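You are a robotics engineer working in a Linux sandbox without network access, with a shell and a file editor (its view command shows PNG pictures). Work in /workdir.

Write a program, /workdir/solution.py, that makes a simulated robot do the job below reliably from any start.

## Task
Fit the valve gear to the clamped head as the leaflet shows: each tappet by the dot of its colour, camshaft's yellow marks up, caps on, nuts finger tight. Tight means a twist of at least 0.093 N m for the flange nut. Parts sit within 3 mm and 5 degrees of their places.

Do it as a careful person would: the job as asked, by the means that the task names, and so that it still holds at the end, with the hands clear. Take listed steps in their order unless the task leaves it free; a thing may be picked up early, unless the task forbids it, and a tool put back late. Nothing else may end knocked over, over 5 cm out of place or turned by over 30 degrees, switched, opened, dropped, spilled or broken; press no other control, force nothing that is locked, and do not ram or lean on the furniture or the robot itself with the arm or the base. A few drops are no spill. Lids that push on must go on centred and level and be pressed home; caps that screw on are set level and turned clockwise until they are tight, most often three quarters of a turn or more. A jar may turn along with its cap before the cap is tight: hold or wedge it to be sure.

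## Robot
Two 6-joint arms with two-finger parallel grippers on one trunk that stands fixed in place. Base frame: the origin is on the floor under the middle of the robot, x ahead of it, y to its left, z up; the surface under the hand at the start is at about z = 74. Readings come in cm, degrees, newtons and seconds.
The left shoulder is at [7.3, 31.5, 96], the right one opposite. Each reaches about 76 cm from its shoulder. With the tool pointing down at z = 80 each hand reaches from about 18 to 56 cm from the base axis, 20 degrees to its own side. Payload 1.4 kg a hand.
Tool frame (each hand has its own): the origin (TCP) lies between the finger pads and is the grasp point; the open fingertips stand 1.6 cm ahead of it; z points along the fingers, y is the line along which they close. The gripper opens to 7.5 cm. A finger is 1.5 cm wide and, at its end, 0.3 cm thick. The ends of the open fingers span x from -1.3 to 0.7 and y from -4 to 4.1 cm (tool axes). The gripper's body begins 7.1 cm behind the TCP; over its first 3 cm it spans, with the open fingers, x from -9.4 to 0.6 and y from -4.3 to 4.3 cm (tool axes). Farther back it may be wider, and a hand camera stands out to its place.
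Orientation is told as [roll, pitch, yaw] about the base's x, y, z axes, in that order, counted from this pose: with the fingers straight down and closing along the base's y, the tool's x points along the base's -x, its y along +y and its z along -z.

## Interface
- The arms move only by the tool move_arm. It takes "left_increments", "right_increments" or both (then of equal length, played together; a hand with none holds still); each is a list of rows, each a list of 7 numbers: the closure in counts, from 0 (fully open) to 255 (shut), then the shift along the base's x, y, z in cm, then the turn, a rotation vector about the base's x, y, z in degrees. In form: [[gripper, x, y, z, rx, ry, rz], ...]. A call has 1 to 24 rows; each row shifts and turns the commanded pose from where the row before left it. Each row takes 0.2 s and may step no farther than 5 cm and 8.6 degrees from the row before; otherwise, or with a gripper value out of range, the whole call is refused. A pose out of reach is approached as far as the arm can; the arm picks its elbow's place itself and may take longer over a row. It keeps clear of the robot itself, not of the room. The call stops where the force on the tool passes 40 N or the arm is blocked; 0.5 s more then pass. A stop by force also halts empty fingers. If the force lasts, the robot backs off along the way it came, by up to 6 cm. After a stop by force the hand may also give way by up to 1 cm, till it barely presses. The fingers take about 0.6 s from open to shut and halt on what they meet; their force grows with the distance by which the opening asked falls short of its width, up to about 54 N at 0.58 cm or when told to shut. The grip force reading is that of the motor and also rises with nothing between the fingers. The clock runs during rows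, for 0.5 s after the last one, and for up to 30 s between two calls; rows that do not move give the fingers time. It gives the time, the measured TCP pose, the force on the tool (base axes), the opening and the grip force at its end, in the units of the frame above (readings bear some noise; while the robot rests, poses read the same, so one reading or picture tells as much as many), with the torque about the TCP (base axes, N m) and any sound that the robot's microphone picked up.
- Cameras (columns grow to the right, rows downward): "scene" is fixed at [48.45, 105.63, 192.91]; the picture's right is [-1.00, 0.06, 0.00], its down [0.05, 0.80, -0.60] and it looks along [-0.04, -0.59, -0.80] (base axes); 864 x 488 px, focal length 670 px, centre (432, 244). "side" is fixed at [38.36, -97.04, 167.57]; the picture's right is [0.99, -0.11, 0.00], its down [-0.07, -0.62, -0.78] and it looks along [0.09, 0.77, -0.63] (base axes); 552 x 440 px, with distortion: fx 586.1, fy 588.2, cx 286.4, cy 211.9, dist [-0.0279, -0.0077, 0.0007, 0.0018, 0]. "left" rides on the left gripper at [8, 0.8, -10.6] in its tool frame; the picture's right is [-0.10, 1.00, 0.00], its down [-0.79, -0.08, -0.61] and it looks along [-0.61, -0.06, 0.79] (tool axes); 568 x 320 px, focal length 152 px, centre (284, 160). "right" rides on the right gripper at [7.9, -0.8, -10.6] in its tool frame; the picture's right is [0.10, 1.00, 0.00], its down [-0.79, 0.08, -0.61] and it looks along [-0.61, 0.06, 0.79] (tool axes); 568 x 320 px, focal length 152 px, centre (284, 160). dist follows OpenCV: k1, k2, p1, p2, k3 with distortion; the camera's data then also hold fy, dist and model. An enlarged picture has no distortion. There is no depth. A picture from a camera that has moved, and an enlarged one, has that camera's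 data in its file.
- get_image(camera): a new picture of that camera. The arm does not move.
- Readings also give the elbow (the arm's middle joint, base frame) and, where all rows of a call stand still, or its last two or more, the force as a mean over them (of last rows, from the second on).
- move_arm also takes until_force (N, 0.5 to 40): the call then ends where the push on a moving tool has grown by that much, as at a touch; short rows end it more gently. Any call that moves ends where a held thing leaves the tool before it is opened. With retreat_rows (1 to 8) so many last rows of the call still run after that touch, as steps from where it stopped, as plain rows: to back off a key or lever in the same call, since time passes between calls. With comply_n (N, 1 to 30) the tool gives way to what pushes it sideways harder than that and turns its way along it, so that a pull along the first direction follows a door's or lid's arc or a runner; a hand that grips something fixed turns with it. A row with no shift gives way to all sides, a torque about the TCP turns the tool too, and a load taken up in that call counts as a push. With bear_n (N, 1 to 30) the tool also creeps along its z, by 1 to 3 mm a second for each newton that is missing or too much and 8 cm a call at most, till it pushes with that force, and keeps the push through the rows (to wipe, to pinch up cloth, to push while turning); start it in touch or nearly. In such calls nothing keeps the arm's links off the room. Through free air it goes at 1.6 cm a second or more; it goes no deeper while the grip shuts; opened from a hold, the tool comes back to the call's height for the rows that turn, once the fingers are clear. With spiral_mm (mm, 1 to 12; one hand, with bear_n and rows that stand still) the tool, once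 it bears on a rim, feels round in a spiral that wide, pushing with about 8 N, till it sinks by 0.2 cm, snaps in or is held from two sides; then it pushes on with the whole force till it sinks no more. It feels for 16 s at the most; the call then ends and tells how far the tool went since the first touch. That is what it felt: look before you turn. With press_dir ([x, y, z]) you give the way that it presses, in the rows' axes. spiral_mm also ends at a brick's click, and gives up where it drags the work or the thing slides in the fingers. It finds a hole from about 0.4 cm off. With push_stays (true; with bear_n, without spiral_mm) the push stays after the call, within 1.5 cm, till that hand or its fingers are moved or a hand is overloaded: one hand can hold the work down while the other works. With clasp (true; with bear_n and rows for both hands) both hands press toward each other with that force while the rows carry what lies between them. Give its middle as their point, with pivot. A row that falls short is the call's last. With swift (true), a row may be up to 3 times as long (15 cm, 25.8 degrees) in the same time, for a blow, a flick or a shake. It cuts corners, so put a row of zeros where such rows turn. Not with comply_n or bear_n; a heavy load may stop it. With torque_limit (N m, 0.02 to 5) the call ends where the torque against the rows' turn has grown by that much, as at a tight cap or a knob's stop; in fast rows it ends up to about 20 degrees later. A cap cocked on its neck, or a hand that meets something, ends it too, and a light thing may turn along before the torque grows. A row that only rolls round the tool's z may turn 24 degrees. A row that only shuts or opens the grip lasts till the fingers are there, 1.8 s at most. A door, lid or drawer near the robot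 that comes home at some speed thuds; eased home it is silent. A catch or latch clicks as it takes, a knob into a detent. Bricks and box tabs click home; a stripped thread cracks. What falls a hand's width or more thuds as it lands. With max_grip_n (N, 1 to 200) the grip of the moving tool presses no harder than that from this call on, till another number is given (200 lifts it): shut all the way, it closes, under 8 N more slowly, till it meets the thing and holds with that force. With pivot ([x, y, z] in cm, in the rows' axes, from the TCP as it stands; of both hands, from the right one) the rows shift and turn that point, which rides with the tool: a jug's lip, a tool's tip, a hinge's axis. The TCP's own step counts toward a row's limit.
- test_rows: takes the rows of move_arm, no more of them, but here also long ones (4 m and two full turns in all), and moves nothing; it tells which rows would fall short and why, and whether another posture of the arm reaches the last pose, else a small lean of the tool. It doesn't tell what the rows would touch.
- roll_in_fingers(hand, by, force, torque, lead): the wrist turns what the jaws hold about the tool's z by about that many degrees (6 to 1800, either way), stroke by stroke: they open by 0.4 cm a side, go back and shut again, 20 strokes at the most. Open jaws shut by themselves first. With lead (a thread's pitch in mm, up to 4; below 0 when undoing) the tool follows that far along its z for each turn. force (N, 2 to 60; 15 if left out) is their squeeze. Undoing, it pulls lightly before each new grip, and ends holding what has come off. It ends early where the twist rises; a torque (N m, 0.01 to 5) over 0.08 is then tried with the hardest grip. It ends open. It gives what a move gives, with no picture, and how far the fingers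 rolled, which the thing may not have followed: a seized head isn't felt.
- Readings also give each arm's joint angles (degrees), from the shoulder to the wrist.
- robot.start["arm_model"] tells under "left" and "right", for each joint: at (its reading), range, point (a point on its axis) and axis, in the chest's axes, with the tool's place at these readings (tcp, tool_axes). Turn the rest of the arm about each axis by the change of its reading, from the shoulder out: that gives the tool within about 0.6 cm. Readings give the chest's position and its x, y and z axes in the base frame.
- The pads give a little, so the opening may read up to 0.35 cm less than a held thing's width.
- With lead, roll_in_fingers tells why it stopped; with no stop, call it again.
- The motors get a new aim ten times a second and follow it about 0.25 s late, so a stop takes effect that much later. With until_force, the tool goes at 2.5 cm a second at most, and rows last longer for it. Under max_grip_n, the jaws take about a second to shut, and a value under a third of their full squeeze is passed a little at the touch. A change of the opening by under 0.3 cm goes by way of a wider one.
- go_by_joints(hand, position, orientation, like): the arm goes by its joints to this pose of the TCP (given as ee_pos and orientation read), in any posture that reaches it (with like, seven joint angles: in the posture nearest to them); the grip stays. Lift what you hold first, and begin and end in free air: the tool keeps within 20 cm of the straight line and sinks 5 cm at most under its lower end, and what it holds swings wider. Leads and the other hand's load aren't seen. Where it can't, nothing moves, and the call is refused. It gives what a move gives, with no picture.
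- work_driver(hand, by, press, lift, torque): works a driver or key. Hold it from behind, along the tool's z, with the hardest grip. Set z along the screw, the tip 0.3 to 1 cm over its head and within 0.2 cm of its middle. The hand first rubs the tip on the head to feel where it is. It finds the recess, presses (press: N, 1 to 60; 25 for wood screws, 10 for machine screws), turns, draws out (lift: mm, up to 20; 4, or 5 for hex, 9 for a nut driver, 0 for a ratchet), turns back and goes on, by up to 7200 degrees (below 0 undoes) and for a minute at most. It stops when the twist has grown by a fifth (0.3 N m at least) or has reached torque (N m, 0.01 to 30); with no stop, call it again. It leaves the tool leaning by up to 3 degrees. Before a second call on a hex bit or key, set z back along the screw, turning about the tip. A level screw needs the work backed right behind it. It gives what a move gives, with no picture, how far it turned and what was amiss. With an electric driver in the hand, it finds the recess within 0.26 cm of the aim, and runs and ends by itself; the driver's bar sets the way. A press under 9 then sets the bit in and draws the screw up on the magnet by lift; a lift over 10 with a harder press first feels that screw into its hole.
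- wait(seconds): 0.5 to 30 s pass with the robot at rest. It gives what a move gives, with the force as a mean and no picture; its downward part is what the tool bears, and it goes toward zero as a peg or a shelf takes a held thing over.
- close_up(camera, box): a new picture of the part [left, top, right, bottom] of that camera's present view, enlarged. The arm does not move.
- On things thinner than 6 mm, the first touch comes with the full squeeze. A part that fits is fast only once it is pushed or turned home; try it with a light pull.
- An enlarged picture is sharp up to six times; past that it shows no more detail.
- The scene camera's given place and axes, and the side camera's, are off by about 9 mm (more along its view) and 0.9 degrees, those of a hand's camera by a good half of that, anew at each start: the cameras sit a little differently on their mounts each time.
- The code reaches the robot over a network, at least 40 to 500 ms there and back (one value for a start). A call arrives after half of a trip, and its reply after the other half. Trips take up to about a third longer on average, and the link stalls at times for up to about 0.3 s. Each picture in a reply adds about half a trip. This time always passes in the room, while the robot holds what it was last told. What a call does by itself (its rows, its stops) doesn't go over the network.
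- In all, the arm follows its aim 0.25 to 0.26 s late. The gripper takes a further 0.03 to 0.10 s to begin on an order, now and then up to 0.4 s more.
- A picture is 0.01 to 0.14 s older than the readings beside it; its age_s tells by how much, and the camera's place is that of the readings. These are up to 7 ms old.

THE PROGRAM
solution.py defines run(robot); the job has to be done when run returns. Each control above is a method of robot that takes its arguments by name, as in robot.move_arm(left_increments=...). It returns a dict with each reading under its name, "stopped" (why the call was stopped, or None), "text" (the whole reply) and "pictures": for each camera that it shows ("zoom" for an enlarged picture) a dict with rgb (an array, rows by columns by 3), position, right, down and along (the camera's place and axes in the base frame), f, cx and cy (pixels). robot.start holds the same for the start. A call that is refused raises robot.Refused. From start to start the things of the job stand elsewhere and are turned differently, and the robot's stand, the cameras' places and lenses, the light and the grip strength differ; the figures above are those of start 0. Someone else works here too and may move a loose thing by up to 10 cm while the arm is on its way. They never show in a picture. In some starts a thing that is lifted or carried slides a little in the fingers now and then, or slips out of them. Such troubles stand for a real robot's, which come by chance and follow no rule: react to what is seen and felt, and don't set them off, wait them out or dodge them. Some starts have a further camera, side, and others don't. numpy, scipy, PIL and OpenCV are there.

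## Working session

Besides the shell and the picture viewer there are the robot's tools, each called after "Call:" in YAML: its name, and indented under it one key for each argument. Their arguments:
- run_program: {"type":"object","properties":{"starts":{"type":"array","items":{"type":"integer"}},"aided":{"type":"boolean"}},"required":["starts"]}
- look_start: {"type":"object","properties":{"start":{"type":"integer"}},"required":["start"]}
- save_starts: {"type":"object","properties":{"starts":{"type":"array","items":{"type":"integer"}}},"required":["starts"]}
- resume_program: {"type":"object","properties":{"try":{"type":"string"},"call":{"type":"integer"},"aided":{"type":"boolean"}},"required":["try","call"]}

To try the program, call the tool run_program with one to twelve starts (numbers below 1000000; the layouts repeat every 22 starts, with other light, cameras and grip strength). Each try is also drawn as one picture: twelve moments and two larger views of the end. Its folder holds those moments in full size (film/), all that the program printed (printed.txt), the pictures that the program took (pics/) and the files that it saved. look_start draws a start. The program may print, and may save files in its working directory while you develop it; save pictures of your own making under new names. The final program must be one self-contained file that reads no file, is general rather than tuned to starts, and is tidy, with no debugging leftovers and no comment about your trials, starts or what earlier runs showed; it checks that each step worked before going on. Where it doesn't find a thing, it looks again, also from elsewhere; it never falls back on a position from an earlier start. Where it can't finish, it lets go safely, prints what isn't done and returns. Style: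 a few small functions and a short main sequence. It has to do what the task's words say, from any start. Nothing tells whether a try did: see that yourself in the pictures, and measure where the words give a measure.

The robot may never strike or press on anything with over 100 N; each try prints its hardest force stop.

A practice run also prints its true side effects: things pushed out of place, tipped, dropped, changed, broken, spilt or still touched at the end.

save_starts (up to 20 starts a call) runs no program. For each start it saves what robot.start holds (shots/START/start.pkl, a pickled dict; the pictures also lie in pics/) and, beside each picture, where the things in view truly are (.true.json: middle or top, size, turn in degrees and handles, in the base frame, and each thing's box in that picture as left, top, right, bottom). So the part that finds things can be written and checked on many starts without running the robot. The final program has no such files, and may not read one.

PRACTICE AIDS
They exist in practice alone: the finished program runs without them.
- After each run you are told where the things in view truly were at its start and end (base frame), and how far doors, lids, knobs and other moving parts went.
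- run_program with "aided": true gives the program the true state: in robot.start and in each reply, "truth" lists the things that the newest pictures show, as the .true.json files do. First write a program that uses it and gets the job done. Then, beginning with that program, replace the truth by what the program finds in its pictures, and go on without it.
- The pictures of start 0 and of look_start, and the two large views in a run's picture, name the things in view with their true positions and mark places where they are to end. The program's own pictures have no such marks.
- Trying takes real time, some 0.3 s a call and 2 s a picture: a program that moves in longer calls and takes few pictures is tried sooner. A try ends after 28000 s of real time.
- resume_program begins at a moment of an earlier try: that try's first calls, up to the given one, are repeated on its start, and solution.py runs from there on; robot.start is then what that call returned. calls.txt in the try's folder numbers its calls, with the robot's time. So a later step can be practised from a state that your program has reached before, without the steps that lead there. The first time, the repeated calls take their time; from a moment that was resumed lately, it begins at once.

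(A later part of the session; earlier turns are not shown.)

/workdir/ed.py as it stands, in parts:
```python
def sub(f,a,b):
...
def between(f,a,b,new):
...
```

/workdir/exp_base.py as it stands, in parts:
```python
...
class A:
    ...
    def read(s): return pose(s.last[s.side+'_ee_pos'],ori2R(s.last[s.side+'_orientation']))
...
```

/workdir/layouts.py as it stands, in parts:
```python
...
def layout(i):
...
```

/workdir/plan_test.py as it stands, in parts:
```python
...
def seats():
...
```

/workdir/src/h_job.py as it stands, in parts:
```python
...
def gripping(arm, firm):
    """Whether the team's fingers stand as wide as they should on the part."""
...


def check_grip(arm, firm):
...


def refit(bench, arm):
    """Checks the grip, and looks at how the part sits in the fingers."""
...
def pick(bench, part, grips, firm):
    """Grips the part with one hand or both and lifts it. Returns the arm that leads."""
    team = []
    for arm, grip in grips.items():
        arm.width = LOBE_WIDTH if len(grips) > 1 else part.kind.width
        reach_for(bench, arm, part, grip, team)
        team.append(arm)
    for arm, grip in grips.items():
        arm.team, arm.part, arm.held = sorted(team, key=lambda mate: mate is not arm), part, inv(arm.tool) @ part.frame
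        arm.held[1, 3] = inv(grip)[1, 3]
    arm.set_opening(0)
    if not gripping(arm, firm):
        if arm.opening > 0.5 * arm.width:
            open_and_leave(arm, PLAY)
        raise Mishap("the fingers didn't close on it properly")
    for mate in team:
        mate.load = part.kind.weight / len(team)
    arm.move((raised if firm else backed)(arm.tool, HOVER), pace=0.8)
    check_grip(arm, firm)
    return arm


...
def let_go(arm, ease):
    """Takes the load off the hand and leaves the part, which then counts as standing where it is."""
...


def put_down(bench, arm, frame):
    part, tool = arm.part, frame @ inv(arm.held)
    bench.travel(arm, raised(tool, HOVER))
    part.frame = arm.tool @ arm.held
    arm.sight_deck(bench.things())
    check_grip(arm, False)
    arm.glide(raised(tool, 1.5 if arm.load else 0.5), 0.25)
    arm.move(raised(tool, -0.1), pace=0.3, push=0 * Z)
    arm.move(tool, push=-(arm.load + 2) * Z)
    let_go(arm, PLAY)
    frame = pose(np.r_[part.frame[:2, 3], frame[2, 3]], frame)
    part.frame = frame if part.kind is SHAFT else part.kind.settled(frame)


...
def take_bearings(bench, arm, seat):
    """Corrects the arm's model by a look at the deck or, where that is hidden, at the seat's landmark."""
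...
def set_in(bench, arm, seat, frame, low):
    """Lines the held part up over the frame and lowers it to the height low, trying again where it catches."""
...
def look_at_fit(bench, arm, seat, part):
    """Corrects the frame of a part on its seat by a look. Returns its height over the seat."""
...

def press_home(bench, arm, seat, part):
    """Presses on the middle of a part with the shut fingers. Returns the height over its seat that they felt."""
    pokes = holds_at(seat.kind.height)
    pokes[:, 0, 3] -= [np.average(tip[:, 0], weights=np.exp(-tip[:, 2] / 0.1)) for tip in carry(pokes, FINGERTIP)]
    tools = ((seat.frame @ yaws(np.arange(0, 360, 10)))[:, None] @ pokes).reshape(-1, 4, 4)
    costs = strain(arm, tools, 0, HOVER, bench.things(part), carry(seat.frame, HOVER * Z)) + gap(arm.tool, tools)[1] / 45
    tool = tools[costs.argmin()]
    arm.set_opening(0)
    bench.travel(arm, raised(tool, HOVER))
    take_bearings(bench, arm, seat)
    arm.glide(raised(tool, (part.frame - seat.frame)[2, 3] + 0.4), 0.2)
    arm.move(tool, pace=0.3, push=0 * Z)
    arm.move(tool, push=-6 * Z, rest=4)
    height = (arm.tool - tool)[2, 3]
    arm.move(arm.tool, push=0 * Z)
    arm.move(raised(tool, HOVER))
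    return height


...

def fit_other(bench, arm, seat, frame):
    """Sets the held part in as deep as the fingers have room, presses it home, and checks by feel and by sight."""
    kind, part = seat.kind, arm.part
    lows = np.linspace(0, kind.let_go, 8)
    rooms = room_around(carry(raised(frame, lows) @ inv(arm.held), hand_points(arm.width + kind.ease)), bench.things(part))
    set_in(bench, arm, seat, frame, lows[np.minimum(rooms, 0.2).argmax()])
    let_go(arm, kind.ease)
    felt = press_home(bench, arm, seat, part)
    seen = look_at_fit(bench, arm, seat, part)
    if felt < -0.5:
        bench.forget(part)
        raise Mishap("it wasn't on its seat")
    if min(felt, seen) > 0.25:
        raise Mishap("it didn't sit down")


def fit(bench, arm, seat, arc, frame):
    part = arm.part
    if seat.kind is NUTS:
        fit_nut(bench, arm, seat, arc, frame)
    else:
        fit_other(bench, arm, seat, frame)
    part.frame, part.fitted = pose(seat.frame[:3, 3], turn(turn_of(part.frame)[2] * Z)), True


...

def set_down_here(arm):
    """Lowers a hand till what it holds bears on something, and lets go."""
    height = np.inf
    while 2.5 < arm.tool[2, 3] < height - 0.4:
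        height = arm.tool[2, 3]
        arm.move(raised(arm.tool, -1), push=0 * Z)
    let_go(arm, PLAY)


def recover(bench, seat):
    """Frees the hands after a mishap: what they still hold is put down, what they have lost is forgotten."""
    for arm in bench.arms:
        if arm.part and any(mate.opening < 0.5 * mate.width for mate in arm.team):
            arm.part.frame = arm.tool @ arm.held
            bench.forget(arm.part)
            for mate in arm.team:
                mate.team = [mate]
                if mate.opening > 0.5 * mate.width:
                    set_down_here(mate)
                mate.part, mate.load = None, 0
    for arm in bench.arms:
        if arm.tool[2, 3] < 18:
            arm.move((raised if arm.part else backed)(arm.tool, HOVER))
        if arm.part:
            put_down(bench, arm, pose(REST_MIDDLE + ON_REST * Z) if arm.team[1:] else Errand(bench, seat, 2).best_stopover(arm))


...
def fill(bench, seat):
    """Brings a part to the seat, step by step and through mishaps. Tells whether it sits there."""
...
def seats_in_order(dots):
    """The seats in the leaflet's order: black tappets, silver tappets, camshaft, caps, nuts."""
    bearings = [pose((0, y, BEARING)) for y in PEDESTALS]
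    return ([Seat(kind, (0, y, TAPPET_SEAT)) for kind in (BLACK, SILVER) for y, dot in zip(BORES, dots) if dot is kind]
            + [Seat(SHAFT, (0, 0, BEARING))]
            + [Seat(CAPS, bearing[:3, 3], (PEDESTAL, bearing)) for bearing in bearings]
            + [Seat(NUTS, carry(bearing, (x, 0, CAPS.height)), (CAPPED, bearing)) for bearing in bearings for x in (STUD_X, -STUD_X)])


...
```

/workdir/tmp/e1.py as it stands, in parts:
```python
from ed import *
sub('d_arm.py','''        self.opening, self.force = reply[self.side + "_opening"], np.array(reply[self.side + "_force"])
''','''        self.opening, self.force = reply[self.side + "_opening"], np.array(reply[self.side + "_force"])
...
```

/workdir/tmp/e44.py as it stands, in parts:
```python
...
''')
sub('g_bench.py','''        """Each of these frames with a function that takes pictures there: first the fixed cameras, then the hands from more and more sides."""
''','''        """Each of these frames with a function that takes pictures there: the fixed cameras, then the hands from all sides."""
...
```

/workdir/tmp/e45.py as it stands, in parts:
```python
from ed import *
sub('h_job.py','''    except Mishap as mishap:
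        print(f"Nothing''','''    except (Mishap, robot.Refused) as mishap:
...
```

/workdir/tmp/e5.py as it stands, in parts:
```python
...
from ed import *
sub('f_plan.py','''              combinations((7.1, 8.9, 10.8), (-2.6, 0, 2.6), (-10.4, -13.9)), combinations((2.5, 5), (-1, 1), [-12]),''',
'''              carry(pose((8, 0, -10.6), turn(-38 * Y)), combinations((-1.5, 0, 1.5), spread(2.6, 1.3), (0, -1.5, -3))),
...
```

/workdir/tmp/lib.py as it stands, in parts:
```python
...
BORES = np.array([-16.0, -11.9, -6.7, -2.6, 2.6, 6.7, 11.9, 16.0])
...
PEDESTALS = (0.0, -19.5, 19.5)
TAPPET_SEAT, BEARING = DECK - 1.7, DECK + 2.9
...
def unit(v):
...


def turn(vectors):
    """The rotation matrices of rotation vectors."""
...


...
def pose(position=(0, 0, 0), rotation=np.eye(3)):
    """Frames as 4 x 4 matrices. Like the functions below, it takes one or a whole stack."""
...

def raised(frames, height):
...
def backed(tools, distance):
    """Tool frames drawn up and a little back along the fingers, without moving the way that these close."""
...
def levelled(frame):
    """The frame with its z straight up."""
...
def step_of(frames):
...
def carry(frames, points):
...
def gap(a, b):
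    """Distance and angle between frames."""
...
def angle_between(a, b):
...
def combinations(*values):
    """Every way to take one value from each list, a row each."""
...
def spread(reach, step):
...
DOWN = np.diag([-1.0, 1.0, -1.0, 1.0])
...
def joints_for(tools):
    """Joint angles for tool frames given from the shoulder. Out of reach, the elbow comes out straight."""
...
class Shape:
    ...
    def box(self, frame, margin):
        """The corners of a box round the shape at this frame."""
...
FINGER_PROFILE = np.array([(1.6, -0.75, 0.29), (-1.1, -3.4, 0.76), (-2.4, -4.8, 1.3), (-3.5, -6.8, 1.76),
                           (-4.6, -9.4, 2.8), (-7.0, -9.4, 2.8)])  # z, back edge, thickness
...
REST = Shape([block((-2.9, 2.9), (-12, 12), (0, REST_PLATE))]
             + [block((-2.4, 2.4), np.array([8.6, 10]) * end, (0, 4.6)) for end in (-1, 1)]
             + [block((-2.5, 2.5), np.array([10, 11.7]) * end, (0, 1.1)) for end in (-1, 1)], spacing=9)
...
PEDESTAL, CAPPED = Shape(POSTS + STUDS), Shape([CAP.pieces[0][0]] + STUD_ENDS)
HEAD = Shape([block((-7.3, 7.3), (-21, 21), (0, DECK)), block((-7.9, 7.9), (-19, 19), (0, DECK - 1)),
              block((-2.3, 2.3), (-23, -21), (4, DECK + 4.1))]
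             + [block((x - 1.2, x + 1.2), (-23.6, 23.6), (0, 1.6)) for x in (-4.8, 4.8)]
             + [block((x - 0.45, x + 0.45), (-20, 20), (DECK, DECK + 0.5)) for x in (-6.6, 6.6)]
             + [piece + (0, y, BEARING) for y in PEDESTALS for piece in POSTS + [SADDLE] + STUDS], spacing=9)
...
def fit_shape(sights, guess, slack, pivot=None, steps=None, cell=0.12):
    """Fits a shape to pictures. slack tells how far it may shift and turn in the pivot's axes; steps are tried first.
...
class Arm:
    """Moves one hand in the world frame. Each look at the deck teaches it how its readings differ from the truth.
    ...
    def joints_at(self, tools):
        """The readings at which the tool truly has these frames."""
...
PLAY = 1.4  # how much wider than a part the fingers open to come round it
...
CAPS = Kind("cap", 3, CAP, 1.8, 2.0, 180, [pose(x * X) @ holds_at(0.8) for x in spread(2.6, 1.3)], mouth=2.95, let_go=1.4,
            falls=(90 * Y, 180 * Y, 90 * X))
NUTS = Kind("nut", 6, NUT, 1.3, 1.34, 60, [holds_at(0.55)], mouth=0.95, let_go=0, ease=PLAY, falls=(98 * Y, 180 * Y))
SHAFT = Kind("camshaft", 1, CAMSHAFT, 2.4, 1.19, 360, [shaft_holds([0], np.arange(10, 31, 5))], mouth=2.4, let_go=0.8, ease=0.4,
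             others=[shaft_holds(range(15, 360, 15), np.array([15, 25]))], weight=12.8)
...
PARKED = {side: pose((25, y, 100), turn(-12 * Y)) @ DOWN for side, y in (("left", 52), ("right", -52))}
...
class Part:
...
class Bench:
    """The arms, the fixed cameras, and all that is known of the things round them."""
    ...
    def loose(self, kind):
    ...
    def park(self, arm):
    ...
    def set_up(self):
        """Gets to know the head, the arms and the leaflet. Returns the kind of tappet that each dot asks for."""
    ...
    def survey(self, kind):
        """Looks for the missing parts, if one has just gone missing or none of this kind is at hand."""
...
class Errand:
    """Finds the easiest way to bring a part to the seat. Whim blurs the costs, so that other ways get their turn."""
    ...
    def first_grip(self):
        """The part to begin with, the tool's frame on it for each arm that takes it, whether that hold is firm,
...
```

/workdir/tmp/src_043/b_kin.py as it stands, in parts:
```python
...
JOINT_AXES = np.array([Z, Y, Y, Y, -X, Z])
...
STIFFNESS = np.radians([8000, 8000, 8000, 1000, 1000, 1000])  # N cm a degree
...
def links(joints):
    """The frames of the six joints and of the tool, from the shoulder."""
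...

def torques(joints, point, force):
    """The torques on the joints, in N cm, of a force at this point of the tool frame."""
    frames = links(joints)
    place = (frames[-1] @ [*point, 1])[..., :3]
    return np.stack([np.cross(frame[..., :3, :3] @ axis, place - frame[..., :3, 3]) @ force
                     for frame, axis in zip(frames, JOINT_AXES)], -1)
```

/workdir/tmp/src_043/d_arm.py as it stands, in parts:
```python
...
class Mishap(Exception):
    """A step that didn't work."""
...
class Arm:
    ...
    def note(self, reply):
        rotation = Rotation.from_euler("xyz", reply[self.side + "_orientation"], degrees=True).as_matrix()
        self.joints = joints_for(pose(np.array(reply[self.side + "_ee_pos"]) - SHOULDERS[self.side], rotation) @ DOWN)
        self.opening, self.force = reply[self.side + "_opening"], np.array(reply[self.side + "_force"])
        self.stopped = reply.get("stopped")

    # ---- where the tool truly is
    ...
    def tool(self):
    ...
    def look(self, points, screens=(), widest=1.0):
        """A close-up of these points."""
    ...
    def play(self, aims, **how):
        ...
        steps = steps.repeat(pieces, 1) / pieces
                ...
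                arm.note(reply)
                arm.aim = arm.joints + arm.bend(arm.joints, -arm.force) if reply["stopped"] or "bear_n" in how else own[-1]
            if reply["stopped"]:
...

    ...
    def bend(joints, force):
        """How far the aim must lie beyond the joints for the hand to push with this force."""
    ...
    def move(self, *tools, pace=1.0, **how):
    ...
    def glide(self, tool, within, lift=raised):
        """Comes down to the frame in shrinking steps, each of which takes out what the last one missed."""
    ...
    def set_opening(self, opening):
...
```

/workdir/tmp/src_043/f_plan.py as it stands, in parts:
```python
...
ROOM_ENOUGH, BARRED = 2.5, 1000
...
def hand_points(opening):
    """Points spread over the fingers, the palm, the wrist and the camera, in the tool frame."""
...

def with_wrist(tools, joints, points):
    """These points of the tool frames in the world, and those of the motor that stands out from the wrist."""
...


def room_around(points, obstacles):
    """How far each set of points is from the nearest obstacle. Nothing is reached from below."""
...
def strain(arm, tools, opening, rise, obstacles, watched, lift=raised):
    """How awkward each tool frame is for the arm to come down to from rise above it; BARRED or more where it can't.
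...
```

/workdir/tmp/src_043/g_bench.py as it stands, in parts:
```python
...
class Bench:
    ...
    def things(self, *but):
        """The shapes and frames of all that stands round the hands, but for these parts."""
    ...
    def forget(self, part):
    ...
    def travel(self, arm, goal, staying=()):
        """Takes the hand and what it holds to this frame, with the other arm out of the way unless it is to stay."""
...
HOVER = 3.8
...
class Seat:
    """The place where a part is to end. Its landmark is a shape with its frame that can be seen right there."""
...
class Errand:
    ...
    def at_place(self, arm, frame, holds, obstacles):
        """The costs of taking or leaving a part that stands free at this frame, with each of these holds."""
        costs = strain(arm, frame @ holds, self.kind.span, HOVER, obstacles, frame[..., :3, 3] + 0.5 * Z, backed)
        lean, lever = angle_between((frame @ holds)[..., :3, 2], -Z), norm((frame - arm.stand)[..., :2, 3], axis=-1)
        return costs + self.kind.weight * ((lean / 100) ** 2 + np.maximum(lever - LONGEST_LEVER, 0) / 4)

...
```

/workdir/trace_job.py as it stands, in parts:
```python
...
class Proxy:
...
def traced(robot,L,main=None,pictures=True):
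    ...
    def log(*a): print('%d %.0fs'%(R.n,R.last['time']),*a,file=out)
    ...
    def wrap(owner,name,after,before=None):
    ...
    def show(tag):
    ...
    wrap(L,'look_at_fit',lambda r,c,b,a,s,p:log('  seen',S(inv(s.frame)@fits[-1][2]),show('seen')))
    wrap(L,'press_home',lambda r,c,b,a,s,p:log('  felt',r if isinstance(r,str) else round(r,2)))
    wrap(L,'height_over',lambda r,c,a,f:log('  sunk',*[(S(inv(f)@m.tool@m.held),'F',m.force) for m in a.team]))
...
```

View /workdir/tmp/m.png

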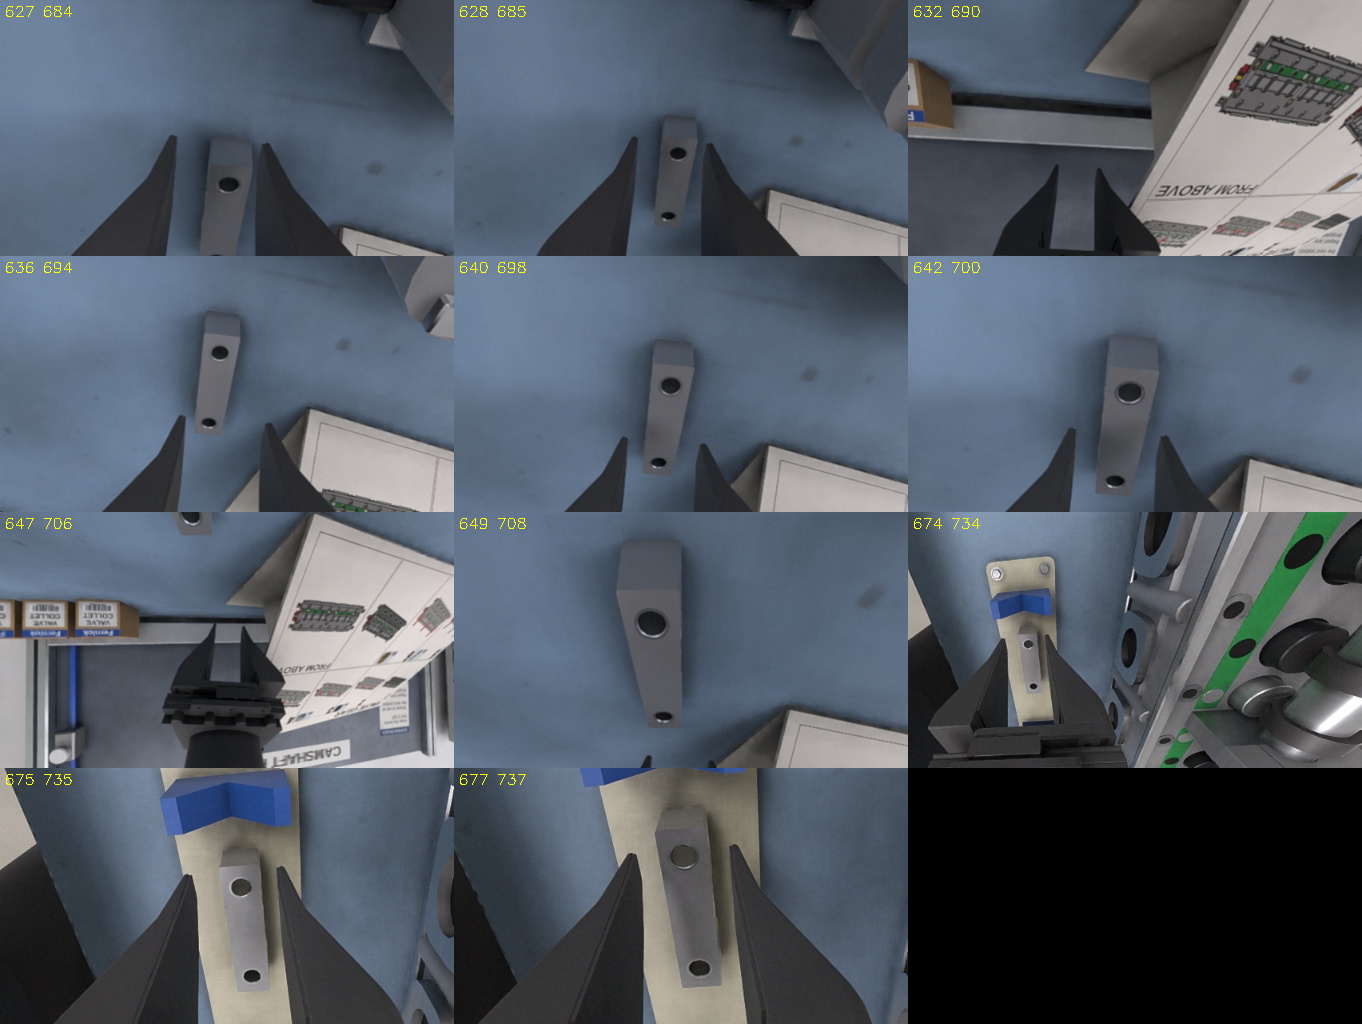

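```bash
cd /workdir; cat > tmp/e46.py <<'E'
from ed import *
between('b_kin.py','def torques(',None,'''def torques(joints, point, force, moment=0 * Z):
    """The torques on the joints, in N cm, of a force at this point of the tool frame and a moment."""
    frames = links(joints)
    place = (frames[-1] @ [*point, 1])[..., :3]
    return np.stack([((frame[..., :3, :3] @ axis) * (np.cross(place - frame[..., :3, 3], force) + moment)).sum(-1)
                     for frame, axis in zip(frames, JOINT_AXES)], -1)


''')
sub('d_arm.py','''        self.opening, self.force = reply[self.side + "_opening"], np.array(reply[self.side + "_force"])
        self.stopped = reply.get("stopped")
''','''        self.force, moment = np.array(reply[self.side + "_force"]), 100 * np.array(reply[self.side + "_wrist_torque"])
        self.give = torques(self.joints, 0 * Z, self.force, moment) / STIFFNESS
        self.opening, self.stopped = reply[self.side + "_opening"], reply.get("stopped")
''')
sub('d_arm.py','arm.joints + arm.bend(arm.joints, -arm.force) if','arm.joints - arm.give if')

# the fingers must be free to shut
sub('f_plan.py','''def with_wrist(''','''def shut_on_fixture(tools, width, obstacles):
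    """Which of these tool frames have the head or the rest between their fingers, so that these can't shut to the width."""
    zs = np.arange(0.7, -4.7, -0.45)
    backs = np.c_[np.interp(-zs, -FINGER_PROFILE[:, 0], FINGER_PROFILE[:, 1]), 0 * zs + width / 2, zs]
    fixtures = [thing for thing in obstacles if thing[0] in (HEAD, REST)]
    return room_around(carry(tools, np.vstack([backs, backs * (1, -1, 1)])), fixtures) < 0


def with_wrist(''')
sub('g_bench.py','''        costs = strain(arm, frame @ holds, self.kind.span, HOVER, obstacles, frame[..., :3, 3] + 0.5 * Z, backed)
        lean, lever = angle_between((frame @ holds)[..., :3, 2], -Z), norm((frame - arm.stand)[..., :2, 3], axis=-1)
''','''        tools = frame @ holds
        costs = strain(arm, tools, self.kind.span, HOVER, obstacles, frame[..., :3, 3] + 0.5 * Z, backed)
        costs += BARRED * shut_on_fixture(tools, self.kind.width, obstacles)
        lean, lever = angle_between(tools[..., :3, 2], -Z), norm((frame - arm.stand)[..., :2, 3], axis=-1)
''')

# what won't come up is let go
sub('h_job.py','''    arm.move((raised if firm else backed)(arm.tool, HOVER), pace=0.8)
    check_grip(arm, firm)
    return arm
''','''    lift(arm, raised if firm else backed)
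    check_grip(arm, firm)
    return arm


def lift(arm, way):
    """Lifts the held part this way, and lets go of one that won't come up."""
    start = arm.tool
    for _ in range(2):
        if arm.move(way(start, HOVER), pace=0.8) or gap(start, arm.tool)[0] > HOVER / 2 or not gripping(arm, False):
            return
    arm.move(start, pace=0.5, push=0 * Z)
    let_go(arm, PLAY)
    raise Mishap("it wouldn't come up")
''')
sub('h_job.py','''        if arm.tool[2, 3] < 18:
            arm.move((raised if arm.part else backed)(arm.tool, HOVER))
        if arm.part:
            put_down(''','''        if arm.tool[2, 3] < 18 and not arm.part:
            arm.move(backed(arm.tool, HOVER))
        elif arm.tool[2, 3] < 18:
            lift(arm, raised)
        if arm.part:
            put_down(''')

# a part that has caught askew
sub('h_job.py','''def press_home(bench, arm, seat, part):
    """Presses on the middle of a part with the shut fingers. Returns the height over its seat that they felt."""
''','''def look_at_lean(bench, arm, seat, part, height):
    """Corrects the frame of a part that has caught askew at about this height over its seat."""
    shape = seat.kind.shape
    guess, lean = raised(pose(seat.frame[:3, 3], levelled(part.frame)), height), 75 / np.ptp(shape.points, axis=0).max()
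    view = arm.look(shape.box(guess, 1.3), bench.things(part))
    steps = combinations(*[spread(0.9, 0.15)] * 2, spread(0.3, 0.3), *[spread(lean, lean / 3)] * 2, [0])
    frame, match = fit_shape([(view, shape)], guess, [0.5, 0.5, 0.3, lean / 2, lean / 2, 3], steps=steps)
    part.frame = frame if match > 0.55 else guess


def press_home(bench, arm, seat, part):
    """Presses on a part's top with the shut fingers, and draws it to its place. Returns the height over its seat that they felt."""
''')
between('h_job.py','    tool = tools[costs.argmin()]\n','    arm.move(tool, push=-6','''    tool, off = tools[costs.argmin()], ((part.frame - seat.frame) @ [0, 0, seat.kind.height, 1])[:3]
    arm.set_opening(0)
    bench.travel(arm, raised(tool, HOVER))
    take_bearings(bench, arm, seat)
    arm.glide(pose(off + 0.4 * Z) @ tool, 0.2)
    arm.move(pose(off * (1, 1, 0.6)) @ tool, tool, pace=0.3, push=0 * Z)
''')
between('h_job.py','def fit_other(','def fit(bench','''def seat_firmly(bench, arm, seat, part):
    """Presses a part home, from where it leans if it has caught, and checks by feel and by sight that it sits."""
    for _ in range(4):
        felt = press_home(bench, arm, seat, part)
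        seen = look_at_fit(bench, arm, seat, part)
        if felt < -0.5:
            bench.forget(part)
            raise Mishap("it wasn't on its seat")
        if min(felt, seen) < 0.25:
            return
        look_at_lean(bench, arm, seat, part, felt)
    raise Mishap("it didn't sit down")


def fit_other(bench, arm, seat, frame):
    """Sets the held part in as deep as the fingers have room, and seats it. One that slips out over the seat may drop in."""
    kind, part = seat.kind, arm.part

    def room(heights, ease):
        return room_around(carry(raised(frame, heights) @ inv(arm.held), hand_points(arm.width + ease)), bench.things(part))

    lows = np.linspace(0, kind.let_go, 8)
    low = lows[np.minimum(room(lows, kind.ease), 0.2).argmax()]
    ease = PLAY if room(low, PLAY) > 0.2 and kind is not SHAFT else kind.ease
    try:
        set_in(bench, arm, seat, frame, low)
    except Mishap:
        if gripping(arm, False) or kind is SHAFT or norm((arm.tool @ arm.held - frame)[:2, 3]) > 1:
            raise
        arm.part, part.frame = None, raised(frame, kind.mouth)
    else:
        let_go(arm, ease)
    seat_firmly(bench, arm, seat, part)


''')
between('h_job.py','    bearings = [pose(','            + [Seat(SHAFT','''    bearings = [pose((0, y, BEARING)) for y in PEDESTALS]
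    nearest = [min(bearings, key=lambda bearing: abs(bearing[1, 3] - y)) for y in BORES]
    return ([Seat(kind, (0, y, TAPPET_SEAT), (PEDESTAL, bearing))
             for kind in (BLACK, SILVER) for y, dot, bearing in zip(BORES, dots, nearest) if dot is kind]
''')
E
PYTHONPATH=. python3 tmp/e46.py; grep -n "lift\b" src/*.py | head -20; cat layouts.py; cat x7.py
```

```text
src/b_kin.py:25:    lift = np.arctan2(r, h) - np.arctan2(FOREARM * np.sin(bend), UPPER_ARM + FOREARM * np.cos(bend))
src/b_kin.py:30:    return np.degrees(np.stack([swing, lift, elbow, pitch - lift - elbow, lean, roll], -1))
src/d_arm.py:187:    def glide(self, tool, within, lift=raised):
src/d_arm.py:189:        up = (lift(tool, 1) - tool)[:3, 3]
src/d_arm.py:192:                self.move(lift(tool, 0.5))
src/d_arm.py:198:                if not self.move(lift(tool, wanted)) or (self.tool - tool)[:3, 3] @ up > wanted + 0.9:
src/f_plan.py:69:def strain(arm, tools, opening, rise, obstacles, watched, lift=raised):
src/f_plan.py:78:        way = np.stack([flat[some], lift(flat[some], rise / 2), lift(flat[some], rise)])
src/f_plan.py:80:        margin, checked = joint_margin(joints).min(0), 1 if lift is raised else 3
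src/h_job.py:101:    lift(arm, raised if firm else backed)
src/h_job.py:106:def lift(arm, way):
src/h_job.py:352:            lift(arm, raised)
"""Development: the true layouts as world frames."""
from tmp.lib import *
from truth import truth
import pickle,os
np.set_printoptions(precision=2,suppress=True,linewidth=220)
I=np.eye(4)
HEADS={4:(53.5,5),14:(48.5,5),16:(48.5,10)}
class R: pass
def layout(i):
    T=truth(i);c=[t for t in T if t['name']=='camshaft'][0]
    H=np.array([*HEADS.get(i%22,(c['centre'][0]+17,c['centre'][1]+.7)),74.])
    r=R();r.start=pickle.load(open(f'/workdir/shots/{i}/start.pkl','rb'))
    f=f'/workdir/tmp/leaf{i%22}.pkl'
    if not os.path.exists(f):
        V=[View(r.start['pictures'][k]) for k in r.start['pictures'] if k in('scene','side')]
        for v in V: v.frame=pose(-H)@v.frame;place_view(v,4);v.screens=[(HEAD,I)]
        pickle.dump(find_leaflet(V[:1])[0],open(f,'wb'))
    P=[]
    for t in T:
        n=t['name'];p=np.array(t['centre'])-H
        if n=='camshaft': F=pose(p,turn(Z*(t['yaw']+90))@turn(Y*t['tilt']))@pose(.7*Y)
        else: F=pose(p*[1,1,0],turn(Z*(t['yaw']+90*('cap' in n))))
        P.append((n,F))
    return r,H,pickle.load(open(f,'rb')),P
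def main(robot):
    b=Bench(robot);a=b.arms[0]
    a.move(raised(a.tool,BENCH_IN_BASE+27-a.tool[2,3]),PARKED[a.side],pace=4)
    a.follow([np.array([10,60,50,10,0,0.])],4)
    a.follow([np.array([10,74,36,10,0,0.])],2)
    for e in (30,26,24,22,21,20,19,18,17,16,15,14,18,24,30):
        j=np.array([10,92-e/2,e,28-e/2,0,0.]);T=a.tools_at(j)
        a.follow([j],1)
        log(e,robot.last['left_joint angles'],a.joints,(a.tool-T)[:3,3],'r %.2f'%norm((a.tool-a.stand)[:2,3]),'aim',joints_for(links(a.aim)[-1]),a.force,[l for l in robot.last['text'].split('\n') if 'allow' in l])
```

```bash
cd /workdir; cat > tmp/e47.py <<'E'
from ed import *
sub('h_job.py','    lift(arm, raised if firm else backed)','    lift_off(arm, raised if firm else backed)')
sub('h_job.py','def lift(arm, way):\n    """Lifts the held part this way, and lets go of one that won\'t come up."""\n    start = arm.tool\n    for _ in range(2):\n        if arm.move(way(start, HOVER)',
 'def lift_off(arm, lift):\n    """Lifts the held part, and lets go of one that won\'t come up."""\n    start = arm.tool\n    for _ in range(2):\n        if arm.move(lift(start, HOVER)')
sub('h_job.py','            lift(arm, raised)','            lift_off(arm, raised)')
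sub('h_job.py','''    let_go(arm, PLAY)
    raise Mishap("it wouldn't come up")''','''    set_down_here(arm)
    raise Mishap("it wouldn't come up")''')
f='''def set_down_here(arm):
    """Lowers a hand till what it holds bears on something, and lets go."""
    height = np.inf
    while 2.5 < arm.tool[2, 3] < height - 0.4:
        height = arm.tool[2, 3]
        arm.move(raised(arm.tool, -1), push=0 * Z)
    let_go(arm, PLAY)


'''
sub('h_job.py',f,'')
sub('h_job.py','def put_down(',f+'def put_down(')
E
PYTHONPATH=. python3 tmp/e47.py
python3 - <<'E'
s=open('trace_job.py').read()
if 'look_at_lean' not in s:
    s=s.replace("    wrap(L,'press_home'","    wrap(L,'look_at_lean',lambda r,c,b,a,s,p,h:log('  lean',S(inv(s.frame)@fits[-1][2]),show('lean')))\n    wrap(L,'press_home'")
    open('trace_job.py','w').write(s)
E
cat > x9.py <<'E'
def main(robot):
    play0=Arm.play;worst=[0]
    def play(a,aims,**how):
        ok=play0(a,aims,**how)
        if not how:
            true=joints_for(links(a.aim)[-1]);old=a.joints+a.bend(a.joints,-a.force)-true;new=a.joints-a.give-true
            if not ok or abs(old).max()>max(worst[0],3): log('AIM',ok,'elbow %.0f'%a.joints[2],a.force,'old',old,'new',new);worst[0]=abs(old).max()*ok
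        return ok
    Arm.play=play
    bench=Bench(robot);seats=seats_in_order(bench.set_up());bench.survey(BLACK)
    rng=np.random.default_rng(int(abs(bench.head[0])*1e4))
    odd=[p for p in bench.loose(NUTS) if norm(p.frame[:2,3]-(-12.5,-9.3))<1.2]
    if odd:
        shaft=bench.loose(SHAFT)[0];fill(bench,seats[8])
        for p in bench.loose(NUTS):
            if p is not odd[0]: p.fitted=True
        fill(bench,seats[11]);print(fill(bench,seats[17]));return
    real=set_in;mode=[]
    def spoilt(bench,arm,seat,frame,low):
        if not mode: return real(bench,arm,seat,frame,low)
        how=mode.pop();kind=seat.kind;w=rng.uniform(0,6.28);way=np.array([np.cos(w),np.sin(w),0])
        if kind is not CAPS and min(abs(frame[1,3]-np.array(PEDESTALS)))<4: way[1]=0;way=unit(way)
        at=lambda F:F@inv(arm.held)
        bench.travel(arm,at(raised(frame,kind.mouth+3)));take_bearings(bench,arm,seat);refit(bench,arm)
        arm.glide(at(raised(frame,kind.mouth+.9)),.2);take_bearings(bench,arm,seat)
        if how=='cock':
            t=rng.uniform(12,24)*(1 if kind is not CAPS else .4);F=pose(frame[:3,3]+(kind.mouth-.05)*Z,turn(t*np.cross(Z,way))@frame[:3,:3])
            arm.move(at(raised(F,.7)));arm.move(at(F),pace=.3,push=0*Z);arm.move(at(raised(F,-.4)),pace=.3,push=0*Z)
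        elif how=='offset':
            t=rng.uniform(.35,.8);F=pose(t*way+kind.mouth*Z)@frame;arm.glide(at(raised(F,.3)),.2);arm.move(at(F),pace=.3,push=0*Z)
        else:
            t=rng.uniform(0,.4);arm.move(at(pose(t*way+(kind.mouth+rng.uniform(.3,2))*Z)@frame))
            log('SPOIL drop',t,way);arm.set_opening(arm.width+1);arm.move(raised(arm.tool,3));arm.set_opening(0);raise Mishap('dropped')
        log('SPOIL',how,t,way)
    globals()['set_in']=spoilt
    done=[]
    for i,how in zip((3,0,5,7,9,6),[*rng.permutation(['cock','cock','offset','drop']),rng.choice(['cock','offset','drop']),None]):
        mode[:]=[how]*bool(how);done.append((how,fill(bench,seats[i])))
    print(done)
    for a in bench.arms: bench.park(a)
E
python3 mk.py x9.py; python3 - <<'E'
import sys;sys.argv=['x']
from layouts import *
import time
r,H,L,P=layout(20);b=Bench(r);b.head=H;b.leaflet=L
for a in b.arms: a.stand=pose(-H)@a.stand;a.joints=a.joints_at(pose(-H)@PARKED[a.side])
for yaw in (83,65,0,20):
    b.parts=[Part(NUTS,pose([-12.5,-9.3,0],turn(yaw*Z))),Part(SHAFT,pose(BEARING*Z))];b.parts[1].fitted=True
    s=seats_in_order([SILVER,BLACK,BLACK,SILVER]*2)[17];t=time.time()
    try:
        p,g,firm,_=Errand(b,s,0).first_grip();(a,rel),=g.items();T=p.frame@rel
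        print(s.name,a.side,firm,step_of(T@DOWN),room_around(carry(T,hand_points(2.7)),b.things(p)),room_around(carry(T,hand_points(1.3)),b.things(p)),time.time()-t)
    except Mishap as e: print(e)
E
```

```text
nut at x = -2.7, y = 19.5 right False [-12.57 -10.25   2.03  37.82 -37.36  76.4 ] 0.12609845903570838 0.14629870440905002 20.179328441619873
nut at x = -2.7, y = 19.5 right False [-12.58 -10.18   1.99  35.9  -33.45  73.73] 0.10325575495048689 0.11632396250689148 19.747156143188477
nut at x = -2.7, y = 19.5 left False [-12.57  -8.43   2.   -35.56 -33.24 -74.04] 0.10334111357400366 0.10816737054159553 19.26722812652588
nut at x = -2.7, y = 19.5 right False [-12.57 -10.17   2.01  35.4  -33.18  74.23] 0.10224926706041515 0.1078431651236702 20.176774263381958
```

```bash
cd /workdir && ls && wc -l src/*.py solution.py && cat x9.py
```

```text
__pycache__
base0.py
cal1.py
cal2.py
cal3.py
dev.py
dims.py
ed.py
exp.py
exp_base.py
exp_cal.py
feas.py
fitarm.py
fitarm2.py
fitfinger.py
geo.py
harness.py
kin.py
lag.py
layouts.py
mk.py
mont.py
pics
plan_test.py
pt.sh
runs
shots
show.py
solution.py
src
start0
t1.py
t10.py
t2.py
t3.py
t4.py
t5.py
t6.py
t7.py
t8.py
t9.py
tmp
trace_job.py
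truth.py
viz.py
x1.py
x2.py
x3.py
x4.py
x5.py
x6.py
x7.py
x8.py
x9.py
   266 src/a_geo.py
    54 src/b_kin.py
   198 src/c_shapes.py
   212 src/d_arm.py
   244 src/e_find.py
   143 src/f_plan.py
   412 src/g_bench.py
   415 src/h_job.py
  1995 solution.py
  3939 total
def main(robot):
    play0=Arm.play;worst=[0]
    def play(a,aims,**how):
        ok=play0(a,aims,**how)
        if not how:
            true=joints_for(links(a.aim)[-1]);old=a.joints+a.bend(a.joints,-a.force)-true;new=a.joints-a.give-true
            if not ok or abs(old).max()>max(worst[0],3): log('AIM',ok,'elbow %.0f'%a.joints[2],a.force,'old',old,'new',new);worst[0]=abs(old).max()*ok
        return ok
    Arm.play=play
    bench=Bench(robot);seats=seats_in_order(bench.set_up());bench.survey(BLACK)
    rng=np.random.default_rng(int(abs(bench.head[0])*1e4))
    odd=[p for p in bench.loose(NUTS) if norm(p.frame[:2,3]-(-12.5,-9.3))<1.2]
    if odd:
        shaft=bench.loose(SHAFT)[0];fill(bench,seats[8])
        for p in bench.loose(NUTS):
            if p is not odd[0]: p.fitted=True
        fill(bench,seats[11]);print(fill(bench,seats[17]));return
    real=set_in;mode=[]
    def spoilt(bench,arm,seat,frame,low):
        if not mode: return real(bench,arm,seat,frame,low)
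        how=mode.pop();kind=seat.kind;w=rng.uniform(0,6.28);way=np.array([np.cos(w),np.sin(w),0])
        if kind is not CAPS and min(abs(frame[1,3]-np.array(PEDESTALS)))<4: way[1]=0;way=unit(way)
        at=lambda F:F@inv(arm.held)
        bench.travel(arm,at(raised(frame,kind.mouth+3)));take_bearings(bench,arm,seat);refit(bench,arm)
        arm.glide(at(raised(frame,kind.mouth+.9)),.2);take_bearings(bench,arm,seat)
        if how=='cock':
            t=rng.uniform(12,24)*(1 if kind is not CAPS else .4);F=pose(frame[:3,3]+(kind.mouth-.05)*Z,turn(t*np.cross(Z,way))@frame[:3,:3])
            arm.move(at(raised(F,.7)));arm.move(at(F),pace=.3,push=0*Z);arm.move(at(raised(F,-.4)),pace=.3,push=0*Z)
        elif how=='offset':
            t=rng.uniform(.35,.8);F=pose(t*way+kind.mouth*Z)@frame;arm.glide(at(raised(F,.3)),.2);arm.move(at(F),pace=.3,push=0*Z)
        else:
            t=rng.uniform(0,.4);arm.move(at(pose(t*way+(kind.mouth+rng.uniform(.3,2))*Z)@frame))
            log('SPOIL drop',t,way);arm.set_opening(arm.width+1);arm.move(raised(arm.tool,3));arm.set_opening(0);raise Mishap('dropped')
        log('SPOIL',how,t,way)
    globals()['set_in']=spoilt
    done=[]
    for i,how in zip((3,0,5,7,9,6),[*rng.permutation(['cock','cock','offset','drop']),rng.choice(['cock','offset','drop']),None]):
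        mode[:]=[how]*bool(how);done.append((how,fill(bench,seats[i])))
    print(done)
    for a in bench.arms: bench.park(a)
```

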